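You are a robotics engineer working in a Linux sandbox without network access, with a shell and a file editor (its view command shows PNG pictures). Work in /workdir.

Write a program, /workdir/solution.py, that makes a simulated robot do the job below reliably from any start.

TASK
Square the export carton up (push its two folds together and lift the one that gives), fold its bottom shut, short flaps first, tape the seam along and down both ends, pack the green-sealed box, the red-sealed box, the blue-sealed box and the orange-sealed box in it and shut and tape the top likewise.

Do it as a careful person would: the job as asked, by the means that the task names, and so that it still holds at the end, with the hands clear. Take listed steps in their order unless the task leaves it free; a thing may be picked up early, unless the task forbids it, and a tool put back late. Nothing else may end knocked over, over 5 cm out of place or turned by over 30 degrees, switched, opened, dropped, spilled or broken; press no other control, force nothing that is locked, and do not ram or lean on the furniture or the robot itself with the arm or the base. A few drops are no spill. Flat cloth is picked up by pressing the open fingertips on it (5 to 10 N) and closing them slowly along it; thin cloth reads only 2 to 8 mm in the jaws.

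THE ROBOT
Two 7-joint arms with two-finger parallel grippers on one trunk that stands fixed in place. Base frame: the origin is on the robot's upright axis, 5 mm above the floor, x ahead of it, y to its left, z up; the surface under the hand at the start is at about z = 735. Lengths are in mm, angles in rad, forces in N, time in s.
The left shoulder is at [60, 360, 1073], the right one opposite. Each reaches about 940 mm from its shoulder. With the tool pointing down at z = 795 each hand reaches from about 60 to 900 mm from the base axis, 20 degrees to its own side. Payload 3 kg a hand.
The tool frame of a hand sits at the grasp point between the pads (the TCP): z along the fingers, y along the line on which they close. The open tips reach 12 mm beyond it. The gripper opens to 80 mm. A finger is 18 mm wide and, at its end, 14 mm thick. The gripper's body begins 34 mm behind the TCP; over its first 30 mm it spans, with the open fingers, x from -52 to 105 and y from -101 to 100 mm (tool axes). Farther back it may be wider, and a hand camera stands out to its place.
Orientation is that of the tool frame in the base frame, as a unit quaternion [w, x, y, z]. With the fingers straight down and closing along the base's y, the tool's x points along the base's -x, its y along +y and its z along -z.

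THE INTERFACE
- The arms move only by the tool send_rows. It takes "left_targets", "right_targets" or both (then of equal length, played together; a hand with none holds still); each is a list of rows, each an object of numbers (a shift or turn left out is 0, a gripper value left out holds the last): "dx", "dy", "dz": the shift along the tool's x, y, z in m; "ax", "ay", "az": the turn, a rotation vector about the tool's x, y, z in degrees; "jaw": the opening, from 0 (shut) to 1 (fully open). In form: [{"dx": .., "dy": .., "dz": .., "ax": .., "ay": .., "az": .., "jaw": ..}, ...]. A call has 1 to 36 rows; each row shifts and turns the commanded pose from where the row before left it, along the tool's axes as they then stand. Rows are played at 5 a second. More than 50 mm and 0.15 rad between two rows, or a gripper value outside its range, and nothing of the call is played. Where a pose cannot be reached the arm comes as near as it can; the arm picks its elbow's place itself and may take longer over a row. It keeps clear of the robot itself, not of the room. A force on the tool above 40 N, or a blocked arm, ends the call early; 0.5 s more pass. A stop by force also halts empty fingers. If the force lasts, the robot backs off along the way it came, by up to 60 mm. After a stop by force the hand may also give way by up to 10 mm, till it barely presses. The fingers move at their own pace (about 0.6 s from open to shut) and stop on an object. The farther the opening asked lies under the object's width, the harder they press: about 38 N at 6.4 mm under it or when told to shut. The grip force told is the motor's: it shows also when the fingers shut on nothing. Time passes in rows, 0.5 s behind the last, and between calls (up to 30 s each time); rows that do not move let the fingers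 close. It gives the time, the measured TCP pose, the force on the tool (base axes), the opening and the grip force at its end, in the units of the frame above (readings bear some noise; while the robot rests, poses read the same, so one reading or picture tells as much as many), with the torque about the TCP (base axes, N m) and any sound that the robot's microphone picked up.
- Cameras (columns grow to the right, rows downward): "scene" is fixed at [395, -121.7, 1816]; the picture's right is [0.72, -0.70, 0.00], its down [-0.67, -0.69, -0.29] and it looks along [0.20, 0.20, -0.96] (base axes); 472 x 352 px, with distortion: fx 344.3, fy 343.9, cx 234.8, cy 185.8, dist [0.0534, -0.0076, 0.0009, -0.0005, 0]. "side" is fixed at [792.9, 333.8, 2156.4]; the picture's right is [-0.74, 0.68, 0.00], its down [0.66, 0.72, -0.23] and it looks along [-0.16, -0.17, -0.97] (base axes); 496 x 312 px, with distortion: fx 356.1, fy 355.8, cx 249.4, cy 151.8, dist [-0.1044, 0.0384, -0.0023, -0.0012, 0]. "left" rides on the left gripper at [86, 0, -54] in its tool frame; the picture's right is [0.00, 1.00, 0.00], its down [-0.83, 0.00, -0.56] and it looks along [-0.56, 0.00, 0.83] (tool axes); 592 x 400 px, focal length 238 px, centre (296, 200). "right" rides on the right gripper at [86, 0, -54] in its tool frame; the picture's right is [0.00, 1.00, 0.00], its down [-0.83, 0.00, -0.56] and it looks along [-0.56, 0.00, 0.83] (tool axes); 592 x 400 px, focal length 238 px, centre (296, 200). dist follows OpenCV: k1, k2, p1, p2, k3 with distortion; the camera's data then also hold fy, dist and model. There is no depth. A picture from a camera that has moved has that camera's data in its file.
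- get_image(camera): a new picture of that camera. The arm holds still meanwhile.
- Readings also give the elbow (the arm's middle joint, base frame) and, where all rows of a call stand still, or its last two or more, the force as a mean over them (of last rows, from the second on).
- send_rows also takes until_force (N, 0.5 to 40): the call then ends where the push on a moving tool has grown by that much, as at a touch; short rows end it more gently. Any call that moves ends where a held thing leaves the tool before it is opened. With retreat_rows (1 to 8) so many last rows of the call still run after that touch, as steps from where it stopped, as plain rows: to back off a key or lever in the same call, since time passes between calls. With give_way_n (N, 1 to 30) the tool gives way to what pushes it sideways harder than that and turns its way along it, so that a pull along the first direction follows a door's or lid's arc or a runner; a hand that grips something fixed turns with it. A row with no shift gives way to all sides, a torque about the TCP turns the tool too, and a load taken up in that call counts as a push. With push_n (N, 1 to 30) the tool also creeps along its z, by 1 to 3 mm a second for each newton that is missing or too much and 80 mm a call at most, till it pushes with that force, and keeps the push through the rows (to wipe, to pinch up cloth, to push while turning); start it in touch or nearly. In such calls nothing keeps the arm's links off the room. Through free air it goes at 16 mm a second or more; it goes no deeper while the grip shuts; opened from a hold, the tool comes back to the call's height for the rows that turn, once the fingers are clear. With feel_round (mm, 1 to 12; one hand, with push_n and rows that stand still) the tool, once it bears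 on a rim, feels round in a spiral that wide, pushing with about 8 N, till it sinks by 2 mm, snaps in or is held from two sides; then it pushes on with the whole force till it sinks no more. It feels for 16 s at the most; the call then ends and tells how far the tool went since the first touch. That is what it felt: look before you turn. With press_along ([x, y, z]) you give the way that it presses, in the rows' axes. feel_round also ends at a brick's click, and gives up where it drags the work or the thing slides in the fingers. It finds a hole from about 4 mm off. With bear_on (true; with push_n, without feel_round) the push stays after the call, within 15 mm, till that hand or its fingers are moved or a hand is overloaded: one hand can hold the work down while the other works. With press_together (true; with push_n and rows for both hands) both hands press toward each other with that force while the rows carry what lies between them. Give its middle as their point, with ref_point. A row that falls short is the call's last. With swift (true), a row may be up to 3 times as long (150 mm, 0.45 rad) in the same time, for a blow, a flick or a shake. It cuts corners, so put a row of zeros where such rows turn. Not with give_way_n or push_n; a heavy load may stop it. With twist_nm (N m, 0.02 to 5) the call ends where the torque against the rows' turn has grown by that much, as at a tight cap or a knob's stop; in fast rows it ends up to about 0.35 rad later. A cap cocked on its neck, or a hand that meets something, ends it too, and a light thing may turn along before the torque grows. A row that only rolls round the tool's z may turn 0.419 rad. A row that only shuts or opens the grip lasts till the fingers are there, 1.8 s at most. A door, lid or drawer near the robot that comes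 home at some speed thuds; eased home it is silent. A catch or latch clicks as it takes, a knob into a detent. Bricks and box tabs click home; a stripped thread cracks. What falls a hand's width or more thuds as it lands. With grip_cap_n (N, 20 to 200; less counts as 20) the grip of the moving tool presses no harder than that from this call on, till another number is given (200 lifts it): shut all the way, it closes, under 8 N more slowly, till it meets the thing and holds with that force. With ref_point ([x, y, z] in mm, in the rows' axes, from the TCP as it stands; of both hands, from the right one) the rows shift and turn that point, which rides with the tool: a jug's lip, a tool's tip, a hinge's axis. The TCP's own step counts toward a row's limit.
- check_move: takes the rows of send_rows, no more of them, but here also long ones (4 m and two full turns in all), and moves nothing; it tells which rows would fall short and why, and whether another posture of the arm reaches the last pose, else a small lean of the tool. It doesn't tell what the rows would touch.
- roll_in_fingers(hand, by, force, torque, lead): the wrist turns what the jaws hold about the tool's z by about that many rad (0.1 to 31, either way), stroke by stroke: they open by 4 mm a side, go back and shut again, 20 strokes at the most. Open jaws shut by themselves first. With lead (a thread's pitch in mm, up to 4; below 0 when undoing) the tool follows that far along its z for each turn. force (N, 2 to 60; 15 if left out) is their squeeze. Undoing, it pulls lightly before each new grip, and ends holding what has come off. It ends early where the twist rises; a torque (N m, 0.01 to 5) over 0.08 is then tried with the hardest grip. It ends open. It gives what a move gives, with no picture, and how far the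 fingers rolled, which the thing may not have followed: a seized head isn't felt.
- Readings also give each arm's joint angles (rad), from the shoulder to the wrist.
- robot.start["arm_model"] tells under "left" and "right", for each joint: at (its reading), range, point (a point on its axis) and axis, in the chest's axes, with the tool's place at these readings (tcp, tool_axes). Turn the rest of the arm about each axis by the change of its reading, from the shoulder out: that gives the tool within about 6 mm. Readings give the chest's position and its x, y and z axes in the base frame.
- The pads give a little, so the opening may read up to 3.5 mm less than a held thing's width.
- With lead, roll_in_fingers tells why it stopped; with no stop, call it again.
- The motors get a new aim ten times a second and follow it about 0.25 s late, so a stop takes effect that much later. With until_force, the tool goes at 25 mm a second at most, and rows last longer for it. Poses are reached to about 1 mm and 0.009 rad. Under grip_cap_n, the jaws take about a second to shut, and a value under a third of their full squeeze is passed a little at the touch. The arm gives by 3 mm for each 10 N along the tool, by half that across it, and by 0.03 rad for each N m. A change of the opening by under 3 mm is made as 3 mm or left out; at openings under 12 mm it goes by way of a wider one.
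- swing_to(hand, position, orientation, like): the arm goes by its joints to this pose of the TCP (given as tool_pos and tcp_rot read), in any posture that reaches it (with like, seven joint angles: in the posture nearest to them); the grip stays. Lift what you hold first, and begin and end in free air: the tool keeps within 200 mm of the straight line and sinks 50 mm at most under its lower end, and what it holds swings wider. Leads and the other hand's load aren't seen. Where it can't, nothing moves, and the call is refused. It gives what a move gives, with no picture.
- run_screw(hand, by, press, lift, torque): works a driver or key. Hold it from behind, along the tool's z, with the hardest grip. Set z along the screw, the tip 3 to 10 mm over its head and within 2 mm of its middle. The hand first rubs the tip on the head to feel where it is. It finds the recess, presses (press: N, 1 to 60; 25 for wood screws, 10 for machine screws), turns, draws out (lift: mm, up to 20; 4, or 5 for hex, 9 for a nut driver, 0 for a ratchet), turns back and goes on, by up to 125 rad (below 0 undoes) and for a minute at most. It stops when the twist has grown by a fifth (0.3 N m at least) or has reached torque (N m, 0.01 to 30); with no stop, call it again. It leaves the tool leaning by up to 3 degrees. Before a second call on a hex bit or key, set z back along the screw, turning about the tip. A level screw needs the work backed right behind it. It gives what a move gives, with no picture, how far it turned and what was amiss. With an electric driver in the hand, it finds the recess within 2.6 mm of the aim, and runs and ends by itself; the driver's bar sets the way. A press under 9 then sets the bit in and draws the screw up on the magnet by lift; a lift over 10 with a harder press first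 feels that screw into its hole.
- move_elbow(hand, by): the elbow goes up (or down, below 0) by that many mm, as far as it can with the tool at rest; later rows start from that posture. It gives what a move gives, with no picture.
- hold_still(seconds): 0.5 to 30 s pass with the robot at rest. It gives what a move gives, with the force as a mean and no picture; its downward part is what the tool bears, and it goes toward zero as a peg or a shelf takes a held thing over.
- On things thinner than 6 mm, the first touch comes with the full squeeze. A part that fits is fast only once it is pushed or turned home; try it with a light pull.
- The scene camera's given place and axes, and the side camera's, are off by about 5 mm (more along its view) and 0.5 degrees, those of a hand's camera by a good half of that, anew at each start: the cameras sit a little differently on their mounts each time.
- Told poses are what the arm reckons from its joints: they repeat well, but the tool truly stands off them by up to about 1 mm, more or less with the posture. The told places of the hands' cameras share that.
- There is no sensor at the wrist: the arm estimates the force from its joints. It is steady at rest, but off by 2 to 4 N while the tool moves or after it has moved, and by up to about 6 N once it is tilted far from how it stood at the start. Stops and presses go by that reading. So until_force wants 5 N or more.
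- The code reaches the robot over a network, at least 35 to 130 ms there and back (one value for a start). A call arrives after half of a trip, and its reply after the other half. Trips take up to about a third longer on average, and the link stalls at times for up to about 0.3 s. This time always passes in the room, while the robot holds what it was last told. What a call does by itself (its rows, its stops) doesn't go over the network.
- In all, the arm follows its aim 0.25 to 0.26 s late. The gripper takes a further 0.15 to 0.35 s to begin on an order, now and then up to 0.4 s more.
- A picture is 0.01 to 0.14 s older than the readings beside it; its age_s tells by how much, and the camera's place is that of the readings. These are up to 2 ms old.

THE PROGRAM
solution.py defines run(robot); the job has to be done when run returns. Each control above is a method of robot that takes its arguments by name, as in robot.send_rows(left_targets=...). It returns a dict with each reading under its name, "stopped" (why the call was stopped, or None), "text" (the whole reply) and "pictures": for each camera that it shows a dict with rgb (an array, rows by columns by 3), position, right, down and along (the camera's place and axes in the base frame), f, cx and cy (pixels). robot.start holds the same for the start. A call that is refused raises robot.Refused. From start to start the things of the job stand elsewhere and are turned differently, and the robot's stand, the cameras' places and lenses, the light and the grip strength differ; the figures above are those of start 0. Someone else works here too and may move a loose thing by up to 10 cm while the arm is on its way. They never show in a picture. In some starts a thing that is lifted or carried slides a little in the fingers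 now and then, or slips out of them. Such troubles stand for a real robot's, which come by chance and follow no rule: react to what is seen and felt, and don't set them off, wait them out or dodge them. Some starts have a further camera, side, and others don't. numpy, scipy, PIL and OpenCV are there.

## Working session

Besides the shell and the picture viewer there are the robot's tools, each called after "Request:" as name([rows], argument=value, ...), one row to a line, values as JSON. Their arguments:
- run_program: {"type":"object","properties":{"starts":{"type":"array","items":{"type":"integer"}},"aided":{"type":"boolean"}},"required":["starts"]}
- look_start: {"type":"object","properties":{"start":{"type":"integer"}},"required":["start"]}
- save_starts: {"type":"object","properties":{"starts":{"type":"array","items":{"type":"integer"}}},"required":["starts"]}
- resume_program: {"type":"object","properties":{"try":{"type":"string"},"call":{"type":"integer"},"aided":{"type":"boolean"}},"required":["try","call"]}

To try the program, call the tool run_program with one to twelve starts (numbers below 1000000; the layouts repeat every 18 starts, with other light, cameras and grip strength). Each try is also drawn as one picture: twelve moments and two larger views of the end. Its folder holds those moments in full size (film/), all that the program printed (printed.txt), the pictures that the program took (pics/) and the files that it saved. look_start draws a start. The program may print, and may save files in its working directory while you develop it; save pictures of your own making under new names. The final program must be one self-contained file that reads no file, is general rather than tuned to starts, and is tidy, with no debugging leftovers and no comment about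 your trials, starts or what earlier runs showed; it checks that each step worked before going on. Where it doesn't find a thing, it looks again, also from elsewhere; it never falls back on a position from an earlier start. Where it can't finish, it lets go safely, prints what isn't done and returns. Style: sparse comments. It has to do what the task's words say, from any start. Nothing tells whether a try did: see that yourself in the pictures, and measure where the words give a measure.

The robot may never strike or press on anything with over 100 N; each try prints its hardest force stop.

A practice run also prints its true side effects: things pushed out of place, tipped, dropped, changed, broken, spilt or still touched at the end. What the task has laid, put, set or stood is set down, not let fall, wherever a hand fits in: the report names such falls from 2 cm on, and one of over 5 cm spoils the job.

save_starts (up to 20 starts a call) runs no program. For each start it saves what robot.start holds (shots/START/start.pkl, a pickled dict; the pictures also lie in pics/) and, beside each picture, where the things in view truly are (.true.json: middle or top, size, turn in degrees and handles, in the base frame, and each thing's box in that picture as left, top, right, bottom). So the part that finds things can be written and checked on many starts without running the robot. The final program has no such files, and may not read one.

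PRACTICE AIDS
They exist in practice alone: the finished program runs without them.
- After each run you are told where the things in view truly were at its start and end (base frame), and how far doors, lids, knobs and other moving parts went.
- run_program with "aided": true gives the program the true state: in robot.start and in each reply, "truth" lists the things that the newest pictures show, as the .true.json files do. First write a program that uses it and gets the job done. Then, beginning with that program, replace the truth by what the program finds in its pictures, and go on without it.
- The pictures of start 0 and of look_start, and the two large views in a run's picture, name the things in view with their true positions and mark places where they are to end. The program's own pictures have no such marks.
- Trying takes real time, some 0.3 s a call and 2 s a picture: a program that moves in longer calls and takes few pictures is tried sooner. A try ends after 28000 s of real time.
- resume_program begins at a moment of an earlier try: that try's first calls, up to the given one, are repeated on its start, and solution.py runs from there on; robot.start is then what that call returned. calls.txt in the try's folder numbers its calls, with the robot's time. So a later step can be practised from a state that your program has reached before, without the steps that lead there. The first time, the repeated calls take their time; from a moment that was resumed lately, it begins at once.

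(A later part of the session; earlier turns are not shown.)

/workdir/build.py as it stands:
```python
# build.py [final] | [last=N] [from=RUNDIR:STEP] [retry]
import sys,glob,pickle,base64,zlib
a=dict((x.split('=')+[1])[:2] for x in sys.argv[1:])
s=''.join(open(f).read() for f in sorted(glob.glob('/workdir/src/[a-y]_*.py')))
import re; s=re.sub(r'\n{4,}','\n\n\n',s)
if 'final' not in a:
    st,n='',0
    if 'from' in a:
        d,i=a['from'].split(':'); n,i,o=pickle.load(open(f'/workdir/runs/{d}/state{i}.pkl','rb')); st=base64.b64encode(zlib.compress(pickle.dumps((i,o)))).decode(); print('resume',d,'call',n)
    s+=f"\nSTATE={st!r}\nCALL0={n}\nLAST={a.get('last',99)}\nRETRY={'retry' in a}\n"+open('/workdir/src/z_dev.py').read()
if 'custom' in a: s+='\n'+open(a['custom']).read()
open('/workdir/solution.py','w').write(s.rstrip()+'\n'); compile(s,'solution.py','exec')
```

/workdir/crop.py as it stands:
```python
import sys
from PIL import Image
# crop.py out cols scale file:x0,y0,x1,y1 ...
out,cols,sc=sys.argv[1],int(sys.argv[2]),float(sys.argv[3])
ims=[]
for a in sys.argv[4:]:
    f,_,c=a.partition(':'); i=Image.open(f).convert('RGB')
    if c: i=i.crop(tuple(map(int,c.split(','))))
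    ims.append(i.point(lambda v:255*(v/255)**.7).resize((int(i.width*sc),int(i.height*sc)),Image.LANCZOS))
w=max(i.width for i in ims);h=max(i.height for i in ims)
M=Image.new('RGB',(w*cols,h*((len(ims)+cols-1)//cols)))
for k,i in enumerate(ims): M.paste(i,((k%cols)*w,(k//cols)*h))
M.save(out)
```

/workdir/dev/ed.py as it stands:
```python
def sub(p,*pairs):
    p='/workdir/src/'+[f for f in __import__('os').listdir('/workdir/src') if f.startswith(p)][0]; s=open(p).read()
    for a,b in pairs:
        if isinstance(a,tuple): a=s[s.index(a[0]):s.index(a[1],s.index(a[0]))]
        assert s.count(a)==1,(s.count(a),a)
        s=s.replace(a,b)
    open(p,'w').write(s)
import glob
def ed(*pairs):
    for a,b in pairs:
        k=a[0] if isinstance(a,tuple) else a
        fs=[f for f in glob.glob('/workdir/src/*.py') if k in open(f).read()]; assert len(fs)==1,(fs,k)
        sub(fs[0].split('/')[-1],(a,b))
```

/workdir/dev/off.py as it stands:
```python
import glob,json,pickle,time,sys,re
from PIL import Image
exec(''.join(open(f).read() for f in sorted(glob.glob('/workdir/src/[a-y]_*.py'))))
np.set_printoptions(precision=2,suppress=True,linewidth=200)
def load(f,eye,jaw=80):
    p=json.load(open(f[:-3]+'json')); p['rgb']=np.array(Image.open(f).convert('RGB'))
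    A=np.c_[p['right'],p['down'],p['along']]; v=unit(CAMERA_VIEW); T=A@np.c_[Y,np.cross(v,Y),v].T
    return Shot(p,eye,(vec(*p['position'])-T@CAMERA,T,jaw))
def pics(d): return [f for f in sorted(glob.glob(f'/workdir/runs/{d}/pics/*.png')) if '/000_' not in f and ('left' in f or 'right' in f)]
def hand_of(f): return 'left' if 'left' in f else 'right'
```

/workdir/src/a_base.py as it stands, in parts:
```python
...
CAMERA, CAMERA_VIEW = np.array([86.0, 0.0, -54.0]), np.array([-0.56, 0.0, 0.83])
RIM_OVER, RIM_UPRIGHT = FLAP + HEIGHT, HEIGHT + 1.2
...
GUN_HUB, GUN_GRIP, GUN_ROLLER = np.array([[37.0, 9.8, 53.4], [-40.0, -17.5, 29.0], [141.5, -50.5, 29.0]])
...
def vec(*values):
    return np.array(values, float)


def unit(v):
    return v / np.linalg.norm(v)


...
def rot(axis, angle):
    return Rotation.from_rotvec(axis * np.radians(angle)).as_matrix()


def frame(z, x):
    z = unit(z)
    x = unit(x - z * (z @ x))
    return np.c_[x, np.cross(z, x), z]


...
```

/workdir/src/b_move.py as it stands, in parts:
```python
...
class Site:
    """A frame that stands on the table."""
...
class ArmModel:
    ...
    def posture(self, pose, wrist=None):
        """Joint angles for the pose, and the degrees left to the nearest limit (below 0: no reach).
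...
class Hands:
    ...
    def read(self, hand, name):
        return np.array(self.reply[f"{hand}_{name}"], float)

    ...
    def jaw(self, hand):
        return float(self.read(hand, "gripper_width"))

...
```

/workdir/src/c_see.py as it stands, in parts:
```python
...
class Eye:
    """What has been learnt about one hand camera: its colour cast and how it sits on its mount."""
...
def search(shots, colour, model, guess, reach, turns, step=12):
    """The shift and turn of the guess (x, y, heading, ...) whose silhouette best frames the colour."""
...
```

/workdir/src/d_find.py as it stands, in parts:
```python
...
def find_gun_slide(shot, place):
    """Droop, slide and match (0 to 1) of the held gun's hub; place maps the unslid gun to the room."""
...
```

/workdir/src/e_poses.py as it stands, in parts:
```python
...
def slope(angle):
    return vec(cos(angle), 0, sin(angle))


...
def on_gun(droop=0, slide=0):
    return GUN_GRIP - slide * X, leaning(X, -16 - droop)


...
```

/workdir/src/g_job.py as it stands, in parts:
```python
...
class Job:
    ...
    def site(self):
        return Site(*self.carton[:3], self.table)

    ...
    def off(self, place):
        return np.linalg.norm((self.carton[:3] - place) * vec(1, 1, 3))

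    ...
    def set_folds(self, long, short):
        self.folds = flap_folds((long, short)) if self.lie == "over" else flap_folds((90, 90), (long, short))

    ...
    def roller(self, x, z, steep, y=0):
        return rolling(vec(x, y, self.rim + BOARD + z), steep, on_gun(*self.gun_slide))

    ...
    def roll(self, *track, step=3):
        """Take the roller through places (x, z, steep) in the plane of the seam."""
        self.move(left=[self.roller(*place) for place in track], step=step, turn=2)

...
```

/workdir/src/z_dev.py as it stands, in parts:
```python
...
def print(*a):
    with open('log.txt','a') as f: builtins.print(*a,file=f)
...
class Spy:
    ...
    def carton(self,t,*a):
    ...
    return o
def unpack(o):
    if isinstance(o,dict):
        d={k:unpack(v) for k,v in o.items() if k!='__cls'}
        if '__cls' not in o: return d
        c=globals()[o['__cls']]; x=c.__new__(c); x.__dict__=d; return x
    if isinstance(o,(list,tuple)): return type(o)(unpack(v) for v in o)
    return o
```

```bash
cd /workdir && tail -62 runs/138_start215/log.txt | cut -c1-150; echo; tail -8 runs/138_start216/log.txt | cut -c1-150; echo; n=$(grep -n "^== 10" runs/133_start125/log.txt | cut -d: -f1); head -$n runs/133_start125/log.txt | tail -32 | head -24 | cut -c1-150
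```

```text
  174 hover_over_gun l F[0 -1 2] w79.9 T0.08 
* see_gun p42 m0.48 [763.1 444.1  -2.7] err [0.1 1.1 0.3] z29.0 tilt0
  176 grip_gun l F[0 0 1] w50.2 T0.06 
  177 grip_gun WALL[129 123 105] l F[0 -1 1] w50.2 T0.05 
  178 grip_gun WALL[128 122 104] l F[0 -2 1] w22.1 T-0.03 
  180 grip_gun l F[1 0 -4] w22.1 T0.35 c[0 -5 1] yaw1  in[0 -1 -1] 
  182 lay_tape swing l F[0 -1 -5] w22.1 T0.23 c[0 -5 1] yaw1  in[0 -1 -9] 
  183 lay_tape WALL[212 194 99] swing l F[0 4 -3] w22.1 T-0.14 c[0 -5 1] yaw1  in[1 0 -9] gun[-136 118 62] st90 
  185 lay_tape l F[0 5 -2] w22.1 T-0.17 c[0 -5 1] yaw1  in[0 0 -8] gun[-130 -1 -54] st95 
  186 tape_wall l F[-1 5 -1] w22.1 T-0.30 c[0 -5 1] yaw1  in[0 0 -9] gun[-123 -1 -53] st95 
  187 tape_wall l F[0 4 -2] w22.1 T-0.29 c[0 -5 1] yaw1  in[0 0 -9] gun[-122 -1 -53] st95 
  188 tape_wall l F[-1 4 -1] w22.1 T-0.29 c[0 -5 1] yaw1  in[0 0 -9] gun[-122 -1 -53] st95 
  189 tape_wall l F[-2 5 -1] w22.1 T-0.16 c[0 -5 1] yaw1  in[0 0 -9] gun[-121 -1 -53] st95 
  190 tape_wall l F[-4 4 -2] w22.1 T-0.01 c[0 -5 1] yaw1  in[0 0 -9] gun[-121 -1 -54] st94 
  191 stick l F[-4 5 -2] w22.1 T0.04 c[0 -5 1] yaw1  in[0 0 -9] gun[-121 -1 -54] st94 
  192 stick l F[-1 3 -3] w22.1 T-0.25 c[0 -5 1] yaw1  in[0 0 -9] gun[-125 -1 -54] st95  heard: rip
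  193 tape_wall l F[-3 5 -2] w22.1 T-0.08 c[0 -5 1] yaw1  in[0 0 -10] gun[-122 -2 -55] st94 
  194 stick l F[-4 4 -2] w22.1 T0.05 c[0 -5 1] yaw1  in[0 0 -9] gun[-121 -2 -30] st94 
  195 stick l F[-2 2 -2] w22.1 T-0.29 c[0 -5 1] yaw1  in[1 0 -9] gun[-124 -2 -30] st95  heard: rip
  196 tape_wall l F[-3 5 -2] w22.1 T0.10 c[0 -5 1] yaw1  in[0 0 -9] gun[-122 -2 -30] st94 
  197 stick l F[-2 5 -3] w22.1 T0.15 c[0 -5 1] yaw1  in[0 0 -9] gun[-120 -2 -10] st95 
  198 stick l F[0 2 -2] w22.1 T-0.26 c[0 -5 1] yaw1  in[0 0 -9] gun[-126 -1 -11] st95  heard: rip
  199 tape_wall l F[-3 3 -2] w22.1 T0.11 c[0 -5 1] yaw1  in[0 0 -9] gun[-120 -2 -10] st95 
  200 lay_tape l F[-2 4 -3] w22.1 T-0.23 c[0 -5 1] yaw1  in[1 0 -9] gun[-102 -2 15] st95 
  201 stick l F[-3 3 5] w22.1 T-0.46 c[0 -5 1] yaw1  in[0 0 -9] gun[-95 -1 11] st95  heard: rip
  202 stick l F[-2 4 4] w22.1 T-0.38 c[0 -5 1] yaw1  in[0 0 -9] gun[-78 0 11] st91  heard: rip
  203 stick l F[-3 5 8] w22.1 T-0.55 c[0 -5 1] yaw1  in[0 0 -10] gun[-60 -1 11] st88  heard: rip
  204 lay_tape r F[-1 1 2] w79.9 c[0 -6 1] yaw1  in[0 0 -10] gun[-60 -1 11] st87 
  205 lay_tape r F[-1 -1 19] w79.9 c[0 -5 1] yaw1  in[0 0 -10] gun[-60 -1 11] st88 
  206 stick l F[-2 5 7] w22.1 T-0.37 c[0 -5 1] yaw1  in[0 0 -9] gun[-42 -2 11] st84  heard: rip
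  207 stick l F[-1 4 2] w22.1 T-0.36 c[0 -5 1] yaw1  in[0 -1 -9] gun[-24 -2 12] st80  heard: rip
  208 stick l F[-2 4 5] w22.1 T-0.11 c[0 -5 1] yaw1  in[0 -1 -9] gun[-9 -1 11] st77  heard: rip
  209 stick l F[-2 5 4] w22.1 T-0.10 c[0 -6 1] yaw1  in[0 1 -9] gun[5 -1 11] st72  heard: rip
  210 stick l F[-2 5 6] w22.1 T-0.00 c[0 -6 1] yaw1  in[0 0 -9] gun[24 -1 11] st69  heard: rip
  211 stick l F[-1 5 5] w22.1 T-0.06 c[0 -6 1] yaw1  in[1 -1 -9] gun[41 -1 11] st66  heard: rip
  212 stick l F[-2 4 3] w22.1 T-0.11 c[0 -6 1] yaw1  in[0 -1 -9] gun[61 -1 11] st63  heard: rip
  213 stick l F[-1 4 4] w22.1 T0.03 c[0 -6 1] yaw1  in[0 0 -9] gun[77 -1 11] st59  heard: rip
  214 stick l F[-1 4 5] w22.1 T0.19 c[0 -6 1] yaw1  in[1 0 -9] gun[94 -1 11] st55  heard: rip
  215 lay_tape l F[-2 5 -2] w22.1 T-0.58 c[0 -6 1] yaw1  in[0 0 -9] gun[130 4 -5] st48 
  216 tape_wall l F[-2 4 -2] w22.1 T-0.49 c[0 -6 1] yaw1  in[1 -1 -9] gun[129 14 -11] st40 
  217 tape_wall l F[-1 4 -2] w22.1 T-0.46 c[0 -6 1] yaw1  in[1 -1 -9] gun[129 14 -11] st41 
  218 tape_wall l F[-1 3 -1] w22.1 T-0.42 c[0 -6 1] yaw1  in[0 0 -9] gun[127 14 -11] st40 
  219 tape_wall l F[0 4 -2] w22.1 T-0.41 c[0 -6 1] yaw1  in[0 0 -9] gun[127 14 -11] st41 
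  220 tape_wall l F[-1 4 -2] w22.1 T-0.45 c[0 -6 1] yaw1  in[1 0 -9] gun[124 14 -11] st40 
  221 tape_wall l F[-1 4 -2] w22.1 T-0.45 c[0 -6 1] yaw1  in[0 -1 -8] gun[123 14 -11] st40 
  222 tape_wall l F[0 4 -2] w22.1 T-0.68 c[0 -6 1] yaw1  in[0 0 -9] gun[122 14 -11] st41 
  223 tape_wall l F[2 3 -2] w22.1 T-0.84 c[0 -6 1] yaw1  in[1 -1 -9] gun[122 15 -12] st41 
  224 stick l F[1 3 -2] w22.1 T-0.82 c[0 -6 1] yaw1  in[1 -1 -9] gun[122 15 -12] st41 
  225 stick l F[-2 4 -3] w22.4 T-0.57 c[0 -6 1] yaw1  in[1 -2 -9] gun[128 15 -13] st41 
  226 stick l F[-1 4 -1] w22.8 T-0.55 c[0 -6 1] yaw1  in[2 -2 -9] gun[132 15 -16] st43  heard: rip
  227 tape_wall l F[0 4 -2] w22.8 T-0.51 c[0 -6 1] yaw1  in[1 -2 -9] gun[126 15 -16] st43 
  228 stick l F[0 4 -2] w22.8 T-0.38 c[0 -6 1] yaw1  in[1 -2 -9] gun[126 15 -36] st43 
  229 stick l F[-1 4 -3] w22.8 T-0.41 c[0 -6 1] yaw1  in[2 -2 -9] gun[132 14 -35] st43 
  230 stick l F[-1 4 -2] w22.8 T-0.47 c[0 -6 1] yaw1  in[2 -3 -8] gun[131 15 -35] st43  heard: rip
  231 tape_wall l F[0 4 -3] w22.8 T-0.49 c[0 -6 1] yaw1  in[1 -2 -9] gun[125 15 -34] st43 
  232 stick l F[-1 4 -2] w22.8 T-0.55 c[0 -6 1] yaw1  in[2 -2 -8] gun[125 15 -55] st43 
  233 stick l F[-1 3 -2] w22.8 T-0.50 c[0 -6 1] yaw1  in[2 -2 -9] gun[133 14 -56] st43 
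  234 stick l F[-2 3 -2] w22.8 T-0.57 c[0 -6 1] yaw1  in[1 -2 -9] gun[133 14 -56] st43 
  235 stick l F[-2 4 -1] w22.8 T-0.52 c[0 -6 1] yaw1  in[2 -2 -9] gun[132 15 -56] st43 
  236 stick l F[-2 3 -4] w23.1 T-0.40 c[0 -6 1] yaw1  in[2 -3 -8] gun[134 15 -56] st43 
  237 stick l F[0 4 -2] w23.4 T-0.43 c[0 -6 1] yaw1  in[2 -3 -8] gun[136 15 -58] st44  heard: snap
FAILED tape the bottom Trouble('the tape tore')

  34 overview r F[0 -1 0] w80.0 
  36 view_from_above swing r F[-1 0 0] w80.0 
  37 view_from_above r F[-1 0 0] w80.0 
* see_box p12 m1.00 green [736 -182 864 87] err [ 0.8  0.3 -0.4]
* see_box p12 m0.80 red [678 -177 864 87] err [ 1.2  0.  -0.4]
* see_box p12 m0.98 blue [620 -177 864 87] err [ 0.1 -0.1 -0.4]
* see_box ? KeyError('orange')
FAILED find the boxes Trouble('the orange-sealed box is not in view')

  227 stick l F[3 4 -6] w22.0 T-0.28 c[-1 -2 1] yaw1  in[1 0 -1] gun[128 15 -32] st41  heard: rip
  228 tape_wall l F[4 4 -5] w22.0 T-0.53 c[-1 -2 1] yaw1  in[1 -1 0] gun[124 17 -34] st42 
  229 stick l F[4 3 -4] w22.0 T-0.41 c[-1 -2 1] yaw1  in[2 0 0] gun[123 15 -53] st42 
  230 stick l F[4 5 -4] w22.0 T-0.29 c[-1 -2 1] yaw1  in[1 0 0] gun[126 16 -51] st41  heard: rip
  231 tape_wall l F[4 4 -4] w22.0 T-0.46 c[-1 -2 1] yaw1  in[1 0 -1] gun[122 15 -53] st41 
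  232 lay_tape l F[10 0 0] w22.0 T-1.04 c[-1 -2 1] yaw1  in[1 0 -1] gun[126 0 -49] st65  heard: snap
  233 draw_gun_off l F[4 4 -6] w22.0 T-0.24 c[-1 0 1] yaw1  in[1 0 0] gun[124 119 -6] st63 
  234 draw_gun_off l F[3 4 -5] w22.0 T-0.11 c[-1 0 1] yaw1  in[1 0 0] gun[100 129 51] st90 
  235 put_gun_back swing l F[2 -1 -7] w22.0 c[-1 0 1] yaw1  in[1 0 -1] 
  237 hover_over_gun WALL[123 116 97] swing l F[0 0 -6] w22.0 c[-1 0 1] yaw1  in[0 -1 -1] 
  238 put_gun_back WALL[115 110 96] l F[0 -1 -2] w22.0 c[-1 0 1] yaw1  in[1 -1 0] 
  239 put_gun_back WALL[115 110 96] l F[0 -2 -2] w50.0 
  240 put_gun_back WALL[124 118 98] l F[1 -1 -2] w80.0 
* see_gun p47 m0.64 [763.9 442.8  -3.2] err [-0.1  0.8 -0.2] z29.0 tilt0
  242 put_gun_back swing l F[1 -1 -4] w80.0 
  243 stations l F[1 0 -3] w80.0 r F[-2 1 -2] w79.8 
  244 stations swing r F[-2 3 -2] w79.8 
  245 stations swing l F[0 0 -1] w80.0 
  246 stations l F[0 0 -1] w80.0 r F[-2 2 -1] w79.8 
* measure_carton p49 m0.77 [464.4  55.4 -28.3  89.2   0. ] [90 90 90 90 3 2 2 4] err [-0.1 -0.  -0.5] th89 z151.3 
  249 check_tape swing r F[-2 2 0] w79.8 
  250 check_tape WALL[64 103 320] swing l F[0 0 -2] w80.0 
  251 check_tape WALL[74 115 321] l F[1 0 -2] w80.0 r F[-3 1 -2] w79.8 
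  254 stations WALL[65 104 321] l F[0 0 -2] w80.0 r F[0 3 1] w79.8 
```

```bash
cd /workdir && python3 crop.py v/a.png 2 1 $(ls runs/138_start215/pics/*.png | tail -3) $(ls runs/138_start216/pics/*.png | tail -4 | head -1); sed -n 1,75p src/z_dev.py | cut -c1-260
```

```text
# ---- DEV ONLY
import builtins, pickle, base64, zlib, sys, traceback
np.set_printoptions(precision=1,suppress=True,linewidth=250)
def print(*a):
    with open('log.txt','a') as f: builtins.print(*a,file=f)
I=lambda v:'['+' '.join(str(int(round(x))) for x in v)+']'
class Spy:
    def __init__(s,r): s.r=r; s.start=r.start; s.Refused=r.Refused; s.n=CALL0; s.truth={}; s.pics=0
    def __getattr__(s,name):
        def f(**k):
            s.n+=1
            if s.n>1500: raise SystemError('too many calls')
            try: r=getattr(s.r,name)(**k)
            except s.Refused as e: print(f'  {s.n} {name} REFUSED',[x.name for x in traceback.extract_stack() if hasattr(Job,x.name)][-2:],str(e)[:200]); raise
            if name=='get_image': s.pics+=1; s.truth.update({t['name'].replace('export carton ',''):t for t in r.get('truth',[])})
            else:
                s.truth={}
                fr=[x for x in traceback.extract_stack() if hasattr(Job,x.name) and x.name not in('move','close_in','roll')]
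                hs=[h for h in SIDES if h+'_targets' in k or k.get('hand')==h] or SIDES
                ex=[l.split('; the commanded')[0].replace('the force on the tool changed by as much as was asked','touch')[:200] for l in r['text'].split('\n') if l and not l.startswith(('hardest','time_s','left_','right_','chest','stops so','left joints allow
                o=''
                with open('q.txt','a') as fq: builtins.print(s.n,name,fr[-1].name if fr else '',r['time_s'],*[I(np.degrees(r[h+'_joint angles']))+I(r[h+'_elbow'])+I(r[h+'_tool_pos']) for h in SIDES],file=fq)
                if getattr(JOB,'room',None):
                    P=JOB.hands.models['left'].forward(np.array(r['left_joint angles']))[2]; gap=JOB.room.within(JOB.room.wall,P[[2,3,4]])
                    if gap.min()<105: o+=f' WALL{I(gap)}'
                if name!='send_rows': o+=' '+name[:5]
                for h in hs:
                    q=np.degrees(r[h+'_joint angles']); lim=np.degrees(np.array(s.start['arm_model'][h]['range']).T) if 'arm_model' in s.start else LIM
                    odd=abs(sin(q[2])*sin(q[1]))>.4 or min((q-lim[0]).min(),(lim[1]-q).min())<3
                    o+=f" {h[0]} F{I(r[h+'_force'])} w{r[h+'_gripper_width']:.1f}"+(f" Q{I(q)}" if odd else '')
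                    if h=='left' and any('lay_tape' in x.name for x in fr) and JOB.carton is not None: o+=f" T{r[h+'_torque']@JOB.site.axes[:,1]:.2f}"
                if fr and any('tape' in x.name for x in fr) and r.get('truth') and 'left' in JOB.hands.loaded:
                    try:
                        t={t['name'].replace('export carton ',''):t for t in r['truth']}; S=JOB.site; c,R,_=true_carton(t); u=R[:,0]*np.sign(R[:,0]@S.axes[:,0])
                        o+=f" c{I(S.local(c)-(JOB.rim-75.5)*Z)} yaw{heading(u@S.axes):.0f} "+' '.join(f"{v['now']:.0f}" for n,v in sorted(t.items()) if 'flap' in n and abs(v['now']-90)>1 and ('bottom' in n)==(JOB.lie=='over'))
                        g=t.get('red tape gun')
                        if g: P=np.array(r['left_tool_pos']); G=Rotation.from_quat(np.roll(r['left_tcp_rot'],-1)).as_matrix()@on_gun()[1].T; o+=f" in{I((vec(*g['centre'])-P)@G+GUN_GRIP-29*Z)}"
                        if g and g['tilt']>80:
                            a=S.local(vec(*g['centre'])); d=S.local(vec(*g['handles'][0]))-a; st=np.degrees(np.arctan2(d[2],d[0]))+10.3
                            o+=f" gun{I(a+frame(Y,-slope(st))@(GUN_ROLLER*FLAT)-(JOB.rim+BOARD)*Z)} st{st:.0f}"
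                    except Exception as e: o+=' ?'
                th=[t for t in r.get('truth',[]) if t['name'].endswith('left wall')]
                if fr and fr[-1].name=='open_carton' and r.get('truth'):
                    try:
                        c,R,a=true_carton({t['name'].replace('export carton ',''):t for t in r['truth']}); S=JOB.site; d=R@(LENGTH*X+WIDTH*slope(a))/2
                        o+=f" near{I(S.local(c-d))} far{I(S.local(c+d))} L{I(S.local(vec(*r['left_tool_pos']))[::2])} R{I(S.local(vec(*r['right_tool_pos']))[::2])}"
                    except Exception: pass
                print(f"  {s.n} {fr[-1].name if fr else ''}"+o,f"th{th[0]['now']:.0f}" if th and fr and fr[-1].name in('square_up','open_carton','follow') else '',*ex)
            return r
        return f
LIM=np.array([[-164,-99,-164,6,-164,-33,-209],[164,99,164,174,164,179,119]])
def true_carton(t):
    th=None
    for n in('left wall','right wall','back wall'):
        if n in t: th=t[n]['now'] if n!='back wall' else 180-t[n]['now']
    d=vec(WIDTH*cos(th),0,WIDTH*sin(th)); C=vec(LENGTH,0,0); M={'left wall':d,'back wall':C+d,'right wall':C}; n=vec(sin(th),0,-cos(th))*1.75
    for e,s in(('top',1),('bottom',-1)):
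        M.update({f'front {e} flap':C/2+s*75.5*Y-1.75*Z,f'back {e} flap':C/2+d+s*75.5*Y+1.75*Z,f'left {e} flap':d/2+s*72*Y-n,f'right {e} flap':C+d/2+s*72*Y+n})
    a=np.array([M[n] for n in M if n in t]); q=np.array([t[n]['pivot'] for n in M if n in t]); R=Rotation.align_vectors(q-q.mean(0),a-a.mean(0))[0].as_matrix()
    return q.mean(0)-R@a.mean(0)+R@(C+d)/2,R,th
def spy_on():
    global fit
    _fit=fit; _init=Shot.__init__
    def init(s,p,e,h): _init(s,p,e,h); s.hand=h
    Shot.__init__=init
    for fn in('find_fallen_gun','gun_shift','rolling_over_place'):
        def logged(*a,_f=globals()[fn],_n=fn):
            r=_f(*a); print('#',_n,r); return r
        globals()[fn]=logged
    def tape_tint(shot,site,p,_f=globals()['tape_tint']):
        print('# tint',I(100*_f(shot,site,p if len(p)>2 else p[0]+grid((0,),(0,),range(5,-66,-10))))); return _f(shot,site,p)
    globals()['tape_tint']=tape_tint
    def fit(*a,**k):
        r=_fit(*a,**k)
        if getattr(fit,'fresh',1) or r[1]>fit.last[1][1]+.06: fit.last=(a,r); fit.fresh=0
```

View /workdir/v/a.png

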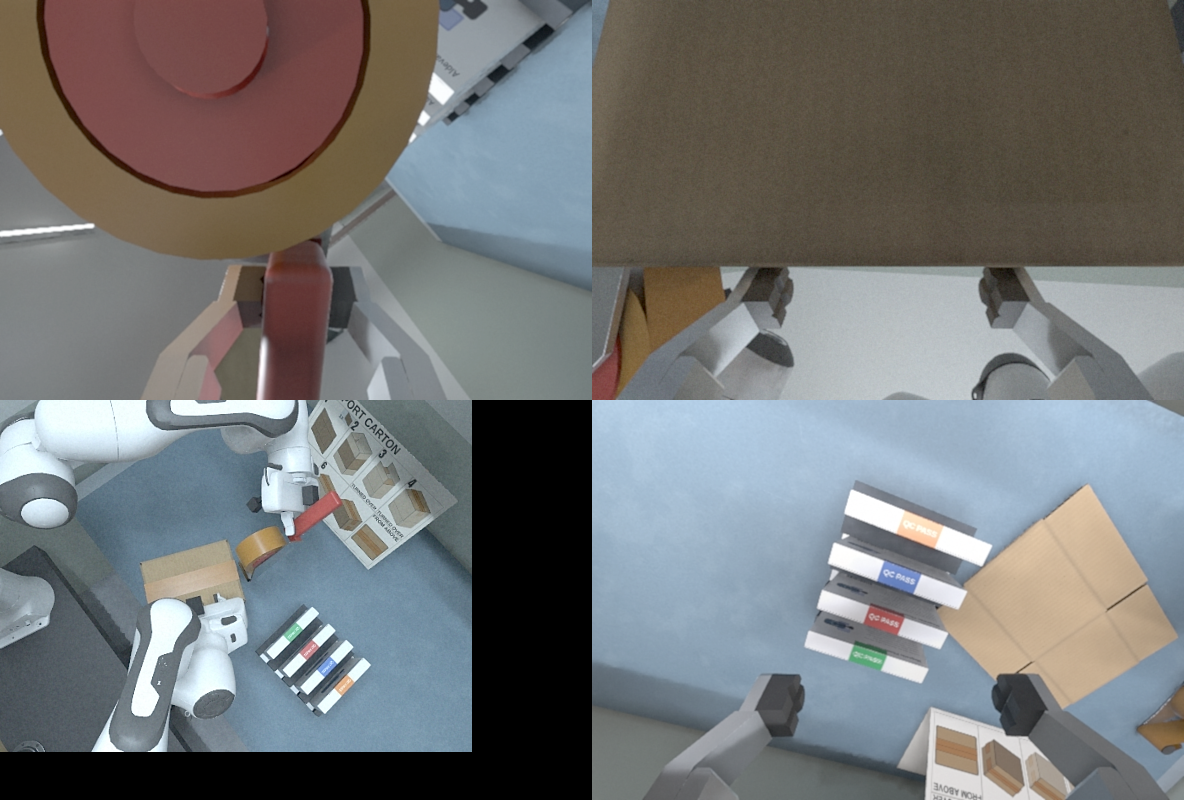

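```bash
cd /workdir && sed -n 131,145p src/d_find.py; grep -n "^GUN\|^TIP" src/a_base.py; grep -n -A8 "^def on_gun\|^def rolling(" src/e_poses.py; cat > dev/t24.py <<'EOF'
exec(open('/workdir/dev/off.py').read())
import os
for D in sorted(sum((glob.glob(f'/workdir/runs/{n}*') for n in sys.argv[1:]),[])):
    d=os.path.basename(D); P=[f for f in pics(d) if 'left' in f]; e=Eye(); load(P[0],e); out=[]; last=0
    for f in P:
        im=np.array(Image.open(f).convert('RGB'),float)[20:120,150:280].mean((0,1))
        if im[0]<1.35*im[1] or im[1]>1.25*im[2]: continue
        s=load(f,e,22); v=unit(CAMERA_VIEW); T=s.axes@np.c_[Y,np.cross(v,Y),v].T; place=s.place-T@CAMERA
        r=find_gun_slide(s,lambda p: place+(p-GUN_GRIP)@on_gun()[1]@T.T); n=int(os.path.basename(f).split('_')[0])
        if r[2]>.5: out.append((f'| {n}:' if n-last>6 else '')+f'{r[0]:.0f},{r[1]:.0f}'); last=n
    t=open(D+'/printed.txt').read()+(open(D+'/log.txt').read() if os.path.exists(D+'/log.txt') else '')
    print(d[4:],'tore',t.count('tore'),*out)
EOF
python3 dev/t24.py 137 138_start215 134
```

```text
def slid_gun(points, droop, slide):
    """Where points of the gun are once it has drooped about the grip and slid along its handle."""
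    return GUN_GRIP + (points - GUN_GRIP + slide * X) @ rot(Y, droop).T


def find_gun_slide(shot, place):
    """Droop, slide and match (0 to 1) of the held gun's hub; place maps the unslid gun to the room."""
    rings = GUN_HUB + np.array([[radius * vec(cos(a), sin(a), 0) for a in range(140, 280, 8)]
                                for radius in (31, 34, 35.5, 38.5, 40, 43)])
    slides = grid(np.arange(-6, 50, 0.7), np.arange(-20, 21))
    red = shot.at(np.float32(shot.green < -0.08), place(np.array([slid_gun(rings, *slide) for slide in slides])))
    score = (red[:, :3] - red[:, 3:]).mean(axis=(1, 2))
    return *slides[score > score.max() - 0.02].mean(axis=0), score.max()


23:TIP, PALM = 12.0, 34.0
26:GUN_WRIST = -190.0
27:GUN_HUB, GUN_GRIP, GUN_ROLLER = np.array([[37.0, 9.8, 53.4], [-40.0, -17.5, 29.0], [141.5, -50.5, 29.0]])
28:GUN_ROLL, GUN_HANDLE = np.array([[37.0, 9.8, 29.0], [-87.5, -17.5, 29.0]])
100:def on_gun(droop=0, slide=0):
101-    return GUN_GRIP - slide * X, leaning(X, -16 - droop)
102-
103-
104-def on_fallen_gun(lie):
105-    """A plate that lies uppermost covers the usual place of the grip."""
106-    return fallen(on_gun(slide=20 * (lie == PLATE_UP))[0], lie), on_gun()[1]
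107-
108-
--
115:def rolling(roller, steep, hold=on_gun()):
116-    """Holding the gun upright over the seam, its roller at the given point and its handle rising by steep.
117-
118-    A low handle is also swung a little towards the arm, which would not reach it otherwise.
119-    """
120-    gun = rot(Z, np.interp(steep, (40, 56), (12, 0))) @ frame(Y, -slope(steep))
121-    return roller + gun @ (hold[0] - GUN_ROLLER) + 2.5 * Z, gun @ hold[1]
122-
123-
start201 tore 0 | 208:49,5 5,-6 | 247:49,5 5,-6 6,-6 4,-4 | 315:4,-4 48,6 | 523:48,6 4,-6 6,-7 3,-4 | 583:4,-4 47,6
start202 tore 0 | 217:6,-6 4,-4 6,-6 | 277:5,-5 49,6 | 487:48,6 8,-6 7,-6 7,-6 | 548:7,-5 47,6
start203 tore 0 | 224:47,8 0,-0 0,-0 1,-0 | 287:1,-0 48,9 | 496:48,8 2,-1 1,-1 1,-1 | 560:2,-1 48,9
start204 tore 0 | 211:48,7 3,-2 3,-1 3,-1 | 276:15,-0 48,7 | 518:48,7 3,-1 3,-1 3,-1 | 583:6,-1 48,9
start205 tore 0 | 231:-0,2 -1,2 7,5 | 294:6,6 47,11 | 508:-1,2 7,5 6,5 | 571:6,6 49,10
start206 tore 0
start207 tore 1 | 191:47,3 27,-17 27,-17 24,-15 | 267:29,-15 47,5 | 291:47,3 27,-16 28,-16 | 322:22,-16 20,-14 45,1 | 356:47,3 26,-17 24,-16 24,-16 | 419:16,-11 48,4 | 659:48,4 28,-17 | 699:47,3 28,-17 27,-17 26,-16 | 728:42,-19 47,5 | 752:47,3 27,-17 28,-17 28,-17 | 817:26,-15 47,4
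start208 tore 0 | 209:48,6 9,-8 10,-8 11,-8 | 272:8,-6 46,4 | 483:48,6 11,-10 8,-7 11,-9 | 544:7,-6 46,5
start209 tore 0 | 216:-2,-4 -2,-4 -3,-3 | 277:-3,-2 | 524:-2,-3 | 564:-2,-2 -2,-3 -2,-3 | 620:-2,-2
start210 tore 0 | 213:1,-0 0,0 2,0 | 276:11,3 47,10 | 496:49,10 0,0 0,0 1,1 | 559:11,2 49,11
start211 tore 0 | 212:-4,-0 -4,-0 -2,-1 | 273:-2,0 | 487:-3,0 -3,0 -3,0 | 545:-1,0
start212 tore 0 | 211:46,7 4,-3 3,-3 3,-2 | 276:2,-1 49,8 | 486:48,7 3,-3 3,-2 1,-1 | 548:2,-1 47,7
start213 tore 0 | 211:48,8 5,-5 5,-5 6,-4 | 276:21,-4 45,7 | 496:48,8 3,-4 7,-6 8,-6 | 554:25,-6 42,5
start214 tore 0 | 209:48,4 4,-6 5,-6 4,-5 | 274:4,-5 49,5 | 484:48,4 6,-5 6,-5 5,-5 | 544:6,-5 | 570:6,-7 5,-7 49,4
start215 tore 3 | 210:49,12 -2,3 -1,3 9,4 | 395:-2,3 9,3 48,9 | 439:49,11 -2,3 7,4 8,4 | 627:-3,4 7,5 49,11 | 670:49,12 -2,3 7,4 7,4
start216 tore 4 | 219:49,8 8,-5 18,-2 18,-2 | 465:8,-4 19,-2 48,7 | 508:46,8 8,-4 18,-2 18,-1 | 624:8,-5 18,-3 48,7 | 672:48,9 9,-4 19,-2 19,-1 | 858:8,-5 12,-6 48,6 | 900:49,8 8,-5 19,-2 18,-2
start217 tore 0 | 231:-4,3 | 270:-4,3 -3,3 -3,3 | 330:-2,3 | 543:-2,2 -3,3 -4,4 | 603:-2,4
start218 tore 0 | 209:49,6 11,-7 11,-8 17,-3 | 275:15,-1 48,8 | 484:48,6 11,-8 11,-8 9,-6 | 547:17,-2 48,8
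start215 tore 1 | 211:48,11 -2,4 -1,3 9,4 | 278:32,-3
```

```bash
cd /workdir && cat > dev/m2.py <<'EOF'
import sys,glob,re,os
for D in sorted(sum((glob.glob(f'/workdir/runs/{n}*') for n in sys.argv[1:]),[])):
    if not os.path.exists(D+'/log.txt'): continue
    out='';n=0;w=[];wall=False;g=''
    for l in open(D+'/log.txt'):
        t=l.split()
        if len(t)<2: continue
        if t[1]=='grip_gun' and ' G' in l: g=re.search(r' G\d+',l).group()
        if t[1]=='tape_wall': wall=True; w.append(float(re.search(r' w(\S+)',l).group(1)))
        elif t[1]=='stick' and wall:
            if 'rip' in l or 'snap' in l: out+=str(n)+'!'*('snap' in l); n=0
            else: n+=1
        elif wall and t[0].isdigit(): out+=f'+{w[-1]-w[0]:.1f}'*(w[-1]-w[0]>.25)+' '; wall=False; w=[]; n=0
    print(os.path.basename(D)[9:]+g+':',out,end='| ')
print()
EOF
python3 dev/m2.py 112 113 132 133; grep -n -A42 "    def move" src/b_move.py; grep -n -A9 "    def grip" src/b_move.py
```

```text
10: 111 111 111 10 | 113: 111 111 111 111 | 117: 111 122+0.3 111 112+0.3 | 21: | 28: 21 111+0.4 111 111+0.4 | 30: 111 111 111 10 | 56: 111 11 111 111 | 1: | 13: | 16: | 21: | 7: | 118: 111 111+0.4 111 111+0.4 | 119: 111 111+0.4 111 123+0.5 | 120: 111 111 111 111 | 121: 111 222+0.7 111 334+0.8 | 122: 111 20 111 10 | 123: 111 111 111 111 | 124: 21 21 111 24!+0.3 111 212+1.0 | 65: 111 111 111 10 | 125: 111 111 111 21 | 126: 111 111+0.3 121 111 | 127: 111 111 111 100 | 128: 111 111 111 111 | 129: 111 111 21 111 | 130: 111 111 111 111 | 131: 111 111 111 11 | 132: 111 10 111 111 | 133: 111 21 111 10 | 134: 111 233 111 111 | 
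129:    def move(self, site=Site(), left=None, right=None, step=35, turn=7, **options):
130-        """Go through poses given in the site's frame. Tells whether an awaited touch ended the move."""
131-        ways = {hand: [site.pose(pose) for pose in (way if isinstance(way, list) else [way])]
132-                for hand, way in zip(SIDES, (left, right)) if way is not None}
133-        may_go_on = step <= 10 and "until_force" not in options
134-        for _ in range(12):
135-            paths = self.paths(ways, step, turn)
136-            targets = {f"{hand}_targets": self.rows(hand, path[:36]) for hand, path in paths.items()}
137-            self.reply = self.robot.send_rows(**targets, **options)
138-            self.heard += self.reply["text"].partition("heard:")[2].split("\n")[0]
139-            stop, short = self.reply["stopped"] or "", re.search(r"out of reach.*", self.reply["text"])
140-            cut = stop or short and short.group()
141-            self.aim.update({hand: self.pose(hand) if cut else path[:36][-1][:2] for hand, path in paths.items()})
142-            if "as was asked" in stop:
143-                return True
144-            if "passed its limit" in stop and may_go_on:
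145-                may_go_on = False
146-            elif stop and "left the tool" not in stop or any(f"({hand} hand)" in stop for hand in self.loaded):
147-                self.halt(stop)
148-            done = int(re.search(r"\d+", cut).group()) if cut else 36
149-            for hand, path in paths.items():
150-                give = (25 if path[done:] else 12) + 0.6 * np.linalg.norm(self.read(hand, "force"))
151-                if not stop and np.linalg.norm(self.pose(hand)[0] - path[:done][-1][0]) > give:
152-                    self.halt(f"the {hand} hand fell short of its pose")
153-                ways[hand] = path[done:]
154-            if not all(ways.values()):
155-                return False
156-        return self.halt("the way is out of reach")
157-
158-    def halt(self, reason):
159-        self.aim = {hand: self.pose(hand) for hand in SIDES}
160-        raise Trouble(reason)
161-
162-    def swing(self, hand, pose, wrist=None):
163-        """Go through free air by the joints, so that the elbow ends where it should."""
164-        joints = self.models[hand].posture(pose, wrist)[0]
165-        if abs(joints - self.read(hand, "joint angles")).max() > 0.2:
166-            with contextlib.suppress(self.robot.Refused):
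167-                self.reply = self.robot.swing_to(hand=hand, position=pose[0].tolist(), like=joints.tolist(),
168-                                                 orientation=np.roll(Rotation.from_matrix(pose[1]).as_quat(), 1).tolist())
169-                stop = self.reply["stopped"]
170-                self.aim[hand] = self.pose(hand) if stop else pose[:2]
171-                return require(not stop, stop)
192:    def grip(self, hand, force):
193-        self.move(**{hand: self.aim[hand] + (0,)}, grip_cap_n=force)
194-        self.loaded.add(hand)
195-        return self.jaw(hand)
196-
197-    def release(self, hand, jaw):
198-        self.loaded.discard(hand)
199-        self.move(**{hand: [self.aim[hand] + (jaw,)] * 4})
200-
201-
```

```bash
cd /workdir && grep -n -B1 -A32 "^def work_place" src/f_room.py; grep "measure_carton" runs/138_start215/log.txt | tail -3; grep "^2[12][0-9] \|^185 " runs/138_start215/q.txt | awk 'NR%4==1' | cut -c1-90; cat > dev/t25.py <<'EOF'
exec(open('/workdir/dev/off.py').read())
import os
src=open('/workdir/src/z_dev.py').read(); exec(src[src.index('def unpack'):])
J=[unpack(pickle.load(open(D,'rb'))[2]) for D in sorted(glob.glob('/workdir/runs/13[23]_*/state9.pkl'))]
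def pose(roller,steep,yaw,hold):
    gun=rot(Z,yaw)@frame(Y,-slope(steep)); return roller+gun@(hold[0]-GUN_ROLLER)+2.5*Z,gun@hold[1]
for st in (40,30,20,10):
  for droop in (0,10):
    row=[]
    for yaw in (0,12,20):
        sp=[min(j['hands'].models['left'].posture(Site(*j['carton'][:3],j['table']).pose(pose(vec(122,0,rim+z),st,yaw,on_gun(droop))))[1] for rim,z in((RIM_OVER,-12),(RIM_UPRIGHT,-52))) for j in J]
        row.append(f'yaw{yaw}: {min(sp):.0f}/{np.median(sp):.0f}')
    print(st,droop,*row)
EOF
python3 dev/t25.py
```

```text
130-
131:def work_place(room, models):
132-    places = grid(np.arange(450, 561, 15), np.arange(40, 261, 20), np.arange(-32, -11, 4))
133-    places = places[room.within(room.front, places * FLAT) > 135]
134-    poses = both(lambda side: [squeezing(side, 128 * Z, 0, 20), squeezing(side, 101 * Z, 180, 20),
135-                               raised(on_short_flap(RIM_OVER, side, 0, 15), 45),
136-                               on_short_flap(RIM_UPRIGHT, side, 0, 15), in_long_flap(RIM_UPRIGHT, side, -90)])
137-    poses["left"] += [rolling(vec(x, 0, rim - 54), steep, on_gun(10)) for rim in (RIM_OVER, RIM_UPRIGHT)
138-                      for x, steep in ((-128, 95), (130, 40))]
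139-    poses["left"] += [Site(turn=-155).pose(tipping(-106 * Y, 36)), rolling(vec(125, 120, RIM_UPRIGHT), 63, on_gun(10))]
140-    poses["right"].append(holding_down(vec(0, -62, RIM_OVER), -90, 45))
141-    to_picking = room.clearance(slab_balls(112, 80, 200), places, (room.blocks[-1][0], *PICKING_ROOM))
142-    return best_place(room, models, places, slab_balls(110, 80, 10), poses, -30 * np.exp(-to_picking / 8))
143-
144-
145-def gun_shift(room, models, gun, lie, least):
146-    """How to slide a fallen gun so that it can be gripped or toppled."""
147-    shifts = grid(range(-180, 181, 30), range(-180, 301, 30), (0,))
148-    ways = np.linalg.norm(shifts, axis=1)
149-    allowed = (ways >= least) & ((ways == 0) | (room.within(room.front, gun * FLAT + shifts) > 120))
150-    body = slab_balls(150, 60, 30)
151-    balls = np.r_[body + (0, 85 * sin(lie[0]), 0, 0), hand_balls([on_fallen_gun(lie)])]
152-    poses = {"left": [(vec(-100, 0, 130), leaning(rot(Z, 180 - gun[2]) @ X, 0))], "right": []}
153-    effort = ways / 40 + 4 * (ways > 0) + np.exp(-room.clearance(body, gun + shifts / 2) / 8)
154-    return best_place(room, models, gun + shifts[allowed], balls, poses, -effort[allowed], on_fallen_gun(lie)) - gun
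155-
156-
157-def rolling_over_place(room, models):
158-    places = grid(np.arange(400, 800, 50), np.arange(200, 700, 50), np.arange(-180, 180, 30))
159-    places = places[room.within(room.front, places * FLAT) > 200]
160-    hold = gun_on_its_roll()
161-    balls = np.r_[slab_balls(190, 110, 30) - (65, 80, 0, 0), hand_balls([withdrawn(hold, 130)])]
162-    poses = {"left": [hold, withdrawn(hold, 70), raised(hold, 220)], "right": []}
163-    return best_place(room, models, places, balls, poses, 0, hold)
* measure_carton p37 m0.59 [450.5  56.1 -23.9  90.3   0. ] [48 80 49 80 4 3 3 4] err [ 0.4  1.8 -0.6] th90 z151.3 bb50 fb49 lb87 rb87
* measure_carton p39 m0.56 [450.4  56.1 -23.9  90.4   0. ] [48 80 48 80 4 3 4 4] err [ 0.3  1.7 -0.7] th90 z151.3 bb50 fb49 lb87 rb87
* measure_carton p41 m0.79 [453.1  58.7 -23.4  89.2   0. ] [45 80 51 80 1 0 0 1] err [ 1.7  5.2 -0.2] th90 z151.3 bb50 fb49 lb87 rb87
185 send_rows lay_tape 410.1 [-4 -42 14 162 68 92 -131][-91 329 1361][288 128 1099] [46 10
213 send_rows stick 462.3 [1 26 21 85 54 96 -80][267 326 1324][582 -2 1158] [52 -5 -3 143 
217 send_rows tape_wall 474.6 [5 49 19 58 55 96 -55][347 309 1220][684 -21 1107] [52 -5 -3
221 send_rows tape_wall 477.8 [4 48 20 61 56 95 -56][343 312 1228][679 -19 1107] [52 -5 -3
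225 send_rows stick 481.5 [4 49 20 60 56 96 -56][346 311 1223][682 -20 1106] [52 -5 -3 144
229 send_rows stick 487.1 [4 50 20 61 55 95 -57][348 311 1218][682 -21 1087] [52 -5 -3 144
40 0 yaw0: -10/13 yaw12: 29/36 yaw20: 41/47
40 10 yaw0: -30/-26 yaw12: 10/22 yaw20: 28/37
30 0 yaw0: -31/-26 yaw12: 11/22 yaw20: 29/36
30 10 yaw0: -39/-35 yaw12: -27/-12 yaw20: 11/23
20 0 yaw0: -39/-35 yaw12: -26/-1 yaw20: 14/25
20 10 yaw0: -49/-44 yaw12: -36/-32 yaw20: -28/-1
10 0 yaw0: -46/-42 yaw12: -35/-29 yaw20: -23/11
10 10 yaw0: -56/-52 yaw12: -44/-40 yaw20: -36/-30
```

```bash
cd /workdir && python3 - <<'EOF'
exec(open('/workdir/dev/ed.py').read())
ed(("""                    if h=='left' and any('lay_tape' in x.name""","""                    if fr and fr[-1].name in('grip_gun','lay_tape'): o+=f" G{r[h+'_grip_force']:.0f}"
                    if h=='left' and any('lay_tape' in x.name"""))
EOF
cat > dev/c30.py <<'EOF'
def prep(job):
    job.carton[:3]=450.4,56.1,-23.9; job.gun_slide=vec(11,0); job.gun_seat=vec(-2,3); job.hands.loaded.add('left'); job.gun_taken=True; job.set_folds(90,90)
    a=job.site.pose(job.roller(129,-8,48)); print('aim off',a[0]-job.hands.pose('left')[0]); job.hands.aim['left']=a[:2]; job.hands.heard=''
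def custom(job):
    prep(job)
    def lay_tape():
        job.roll((129,-12,40))
        for x in np.arange(123,108,-1.5):
            job.roll((x,-12,40)); print('x',x)
            if 'rip' in job.hands.heard or job.hands.jaw('left')>23: break
        job.roll((129,-12,40))
    lay_tape()
EOF
python3 build.py from=138_start215:9 custom=dev/c30.py
```

```text
resume 138_start215 call 160
```

Request:
resume_program(try="138_start215", call=215, aided=true)

```text
start 215: the program ran to its end; ended at 482 s after 10 calls; force stops 0; side effects: ship front bottom is still touched; ship gun is still touched; picture: runs/139_start215/film.png
truly, at the start (base frame, mm): green-sealed box middle [570.0, -189.0, 811.0], turned -175.0 degrees; export carton inside top [580.0, 155.0, 822.0], turned -153.0 degrees; red-sealed box middle [573.0, -247.0, 811.0], turned -175.0 degrees; blue-sealed box middle [580.0, -305.0, 811.0], turned -175.0 degrees; orange-sealed box middle [583.0, -363.0, 811.0], turned -175.0 degrees; ribbed foam stand middle [577.0, -276.0, 761.0], turned -175.0 degrees; export carton left bottom flap middle [588.0, 205.0, 752.0], turned to 0.0 degrees (shut 90.0, open 0.0); export carton front bottom flap middle [560.0, 195.0, 746.0], turned to 0.0 degrees (shut 90.0, open 0.0); export carton left wall middle [639.0, 107.0, 752.0], turned to 2.0 degrees (shut 90.0, open 0.0); export carton back bottom flap middle [426.0, 126.0, 755.0], turned to 0.0 degrees (shut 90.0, open 0.0); export carton back wall middle [478.0, 25.0, 755.0], turned to 178.0 degrees (shut 90.0, open 0.0); export carton right wall middle [451.0, 11.0, 748.0], turned to 2.0 degrees (shut 90.0, open 0.0); export carton left top flap middle [689.0, 9.0, 752.0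], turned to 0.0 degrees (shut 90.0, open 0.0); export carton right top flap middle [502.0, -87.0, 748.0], turned to -0.0 degrees (shut 90.0, open 0.0); export carton front top flap middle [664.0, -8.0, 746.0], turned to 0.0 degrees (shut 90.0, open 0.0); export carton back top flap middle [530.0, -76.0, 755.0], turned to 0.0 degrees (shut 90.0, open 0.0)
truly, at the end (base frame, mm): export carton middle [418.0, -20.0, 895.0], turned -23.0 degrees; green-sealed box middle [570.0, -189.0, 811.0], turned -175.0 degrees; export carton inside top [448.0, 50.0, 965.0], turned -23.0 degrees; red-sealed box middle [573.0, -247.0, 811.0], turned -175.0 degrees; blue-sealed box middle [580.0, -305.0, 811.0], turned -175.0 degrees; orange-sealed box middle [583.0, -363.0, 811.0], turned -175.0 degrees; export carton front bottom flap middle [432.0, 15.0, 971.0], turned to 90.3 degrees (shut 90.0, open 0.0); red tape gun middle [643.0, -14.0, 1091.0], turned 168.0 degrees; export carton left bottom flap middle [385.0, 77.0, 967.0], turned to 90.0 degrees (shut 90.0, open 0.0); export carton right bottom flap middle [511.0, 23.0, 967.0], turned to 90.0 degrees (shut 90.0, open 0.0); export carton back bottom flap middle [463.0, 86.0, 971.0], turned to 90.3 degrees (shut 90.0, open 0.0); export carton left wall middle [350.0, 92.0, 895.0], turned to 89.6 degrees (shut 90.0, open 0.0); export carton right wall middle [546.0, 8.0, 895.0], turned to 89.6 degrees (shut 90.0, open 0.0); export carton back wall middle [478.0, 121.0, 895.0], turned to 90.4 degrees (shut 90.0, open 0.0); export carton front top flap middle [419.0, -18.0, 782.0], turned to 4.5 degrees (shut 90.0, open 0.0); export carton left top flap middle [351.0, 92.0, 785.0], turned to 1.3 degrees (shut 90.0, open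 0.0)
truly, parts that move: export carton left bottom flap turns from 90 (shut) to 0 (open) degrees: 0 at the start, 0 to 139.6 on the way, 90 at the end; export carton front bottom flap turns from 90 (shut) to 0 (open) degrees: 0 at the start, -91 to 90.3 on the way, 90.3 at the end; export carton left wall turns from 90 (shut) to 0 (open) degrees: 2 at the start, 2 to 135 on the way, 89.6 at the end; export carton back bottom flap turns from 90 (shut) to 0 (open) degrees: 0 at the start, -92.1 to 90.3 on the way, 90.3 at the end; export carton back wall turns from 90 (shut) to 0 (open) degrees: 178 at the start, 45 to 178 on the way, 90.4 at the end; export carton right wall turns from 90 (shut) to 0 (open) degrees: 2 at the start, 2 to 135 on the way, 89.6 at the end; export carton left top flap turns from 90 (shut) to 0 (open) degrees: 0 at the start, 0 to 1.4 on the way, 1.3 at the end; export carton right top flap turns from 90 (shut) to 0 (open) degrees: -0 at the start, -0 to -0 on the way, -0 at the end
```

```bash
cd /workdir && cat > ll.sh <<'EOF'
d=$(ls -d runs/* | tail -1); sed 's/ c\[[^]]*\] yaw[-0-9]* //; s/lay_tape l //' $d/log.txt | tail -${1:-60} | cut -c1-140
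EOF
bash ll.sh
```

```text
aim off [-1.4  1.6 -1. ]
  161 F[-2 5 -2] w22.1 G21 T-0.51 in[1 -1 -9] gun[131 13 -11] st41 
  162 F[-1 3 -2] w22.1 G21 T-0.40 in[0 -1 -9] gun[125 14 -11] st41 
x 123.0
  163 F[-1 4 -2] w22.1 G22 T-0.39 in[0 -1 -9] gun[124 13 -11] st41 
x 121.5
  164 F[2 4 -1] w22.1 G21 T-0.68 in[0 -1 -9] gun[124 14 -13] st41 
x 120.0
  165 F[2 4 -2] w22.1 G21 T-0.68 in[1 -1 -9] gun[122 14 -13] st42 
x 118.5
  166 F[2 3 -2] w22.4 G21 T-0.74 in[1 -2 -9] gun[123 14 -14] st42 
x 117.0
  167 F[2 3 -1] w22.4 G21 T-0.82 in[1 -1 -9] gun[122 14 -14] st42 
x 115.5
  168 F[2 3 -2] w22.4 G21 T-0.84 in[2 -2 -9] gun[123 14 -16] st43 
x 114.0
  169 F[2 3 -2] w22.8 G21 T-0.94 in[2 -2 -8] gun[121 15 -16] st43  heard: rip
x 112.5
  170 F[-1 5 -2] w22.8 G21 T-0.49 in[2 -2 -9] gun[134 14 -15] st43 
```

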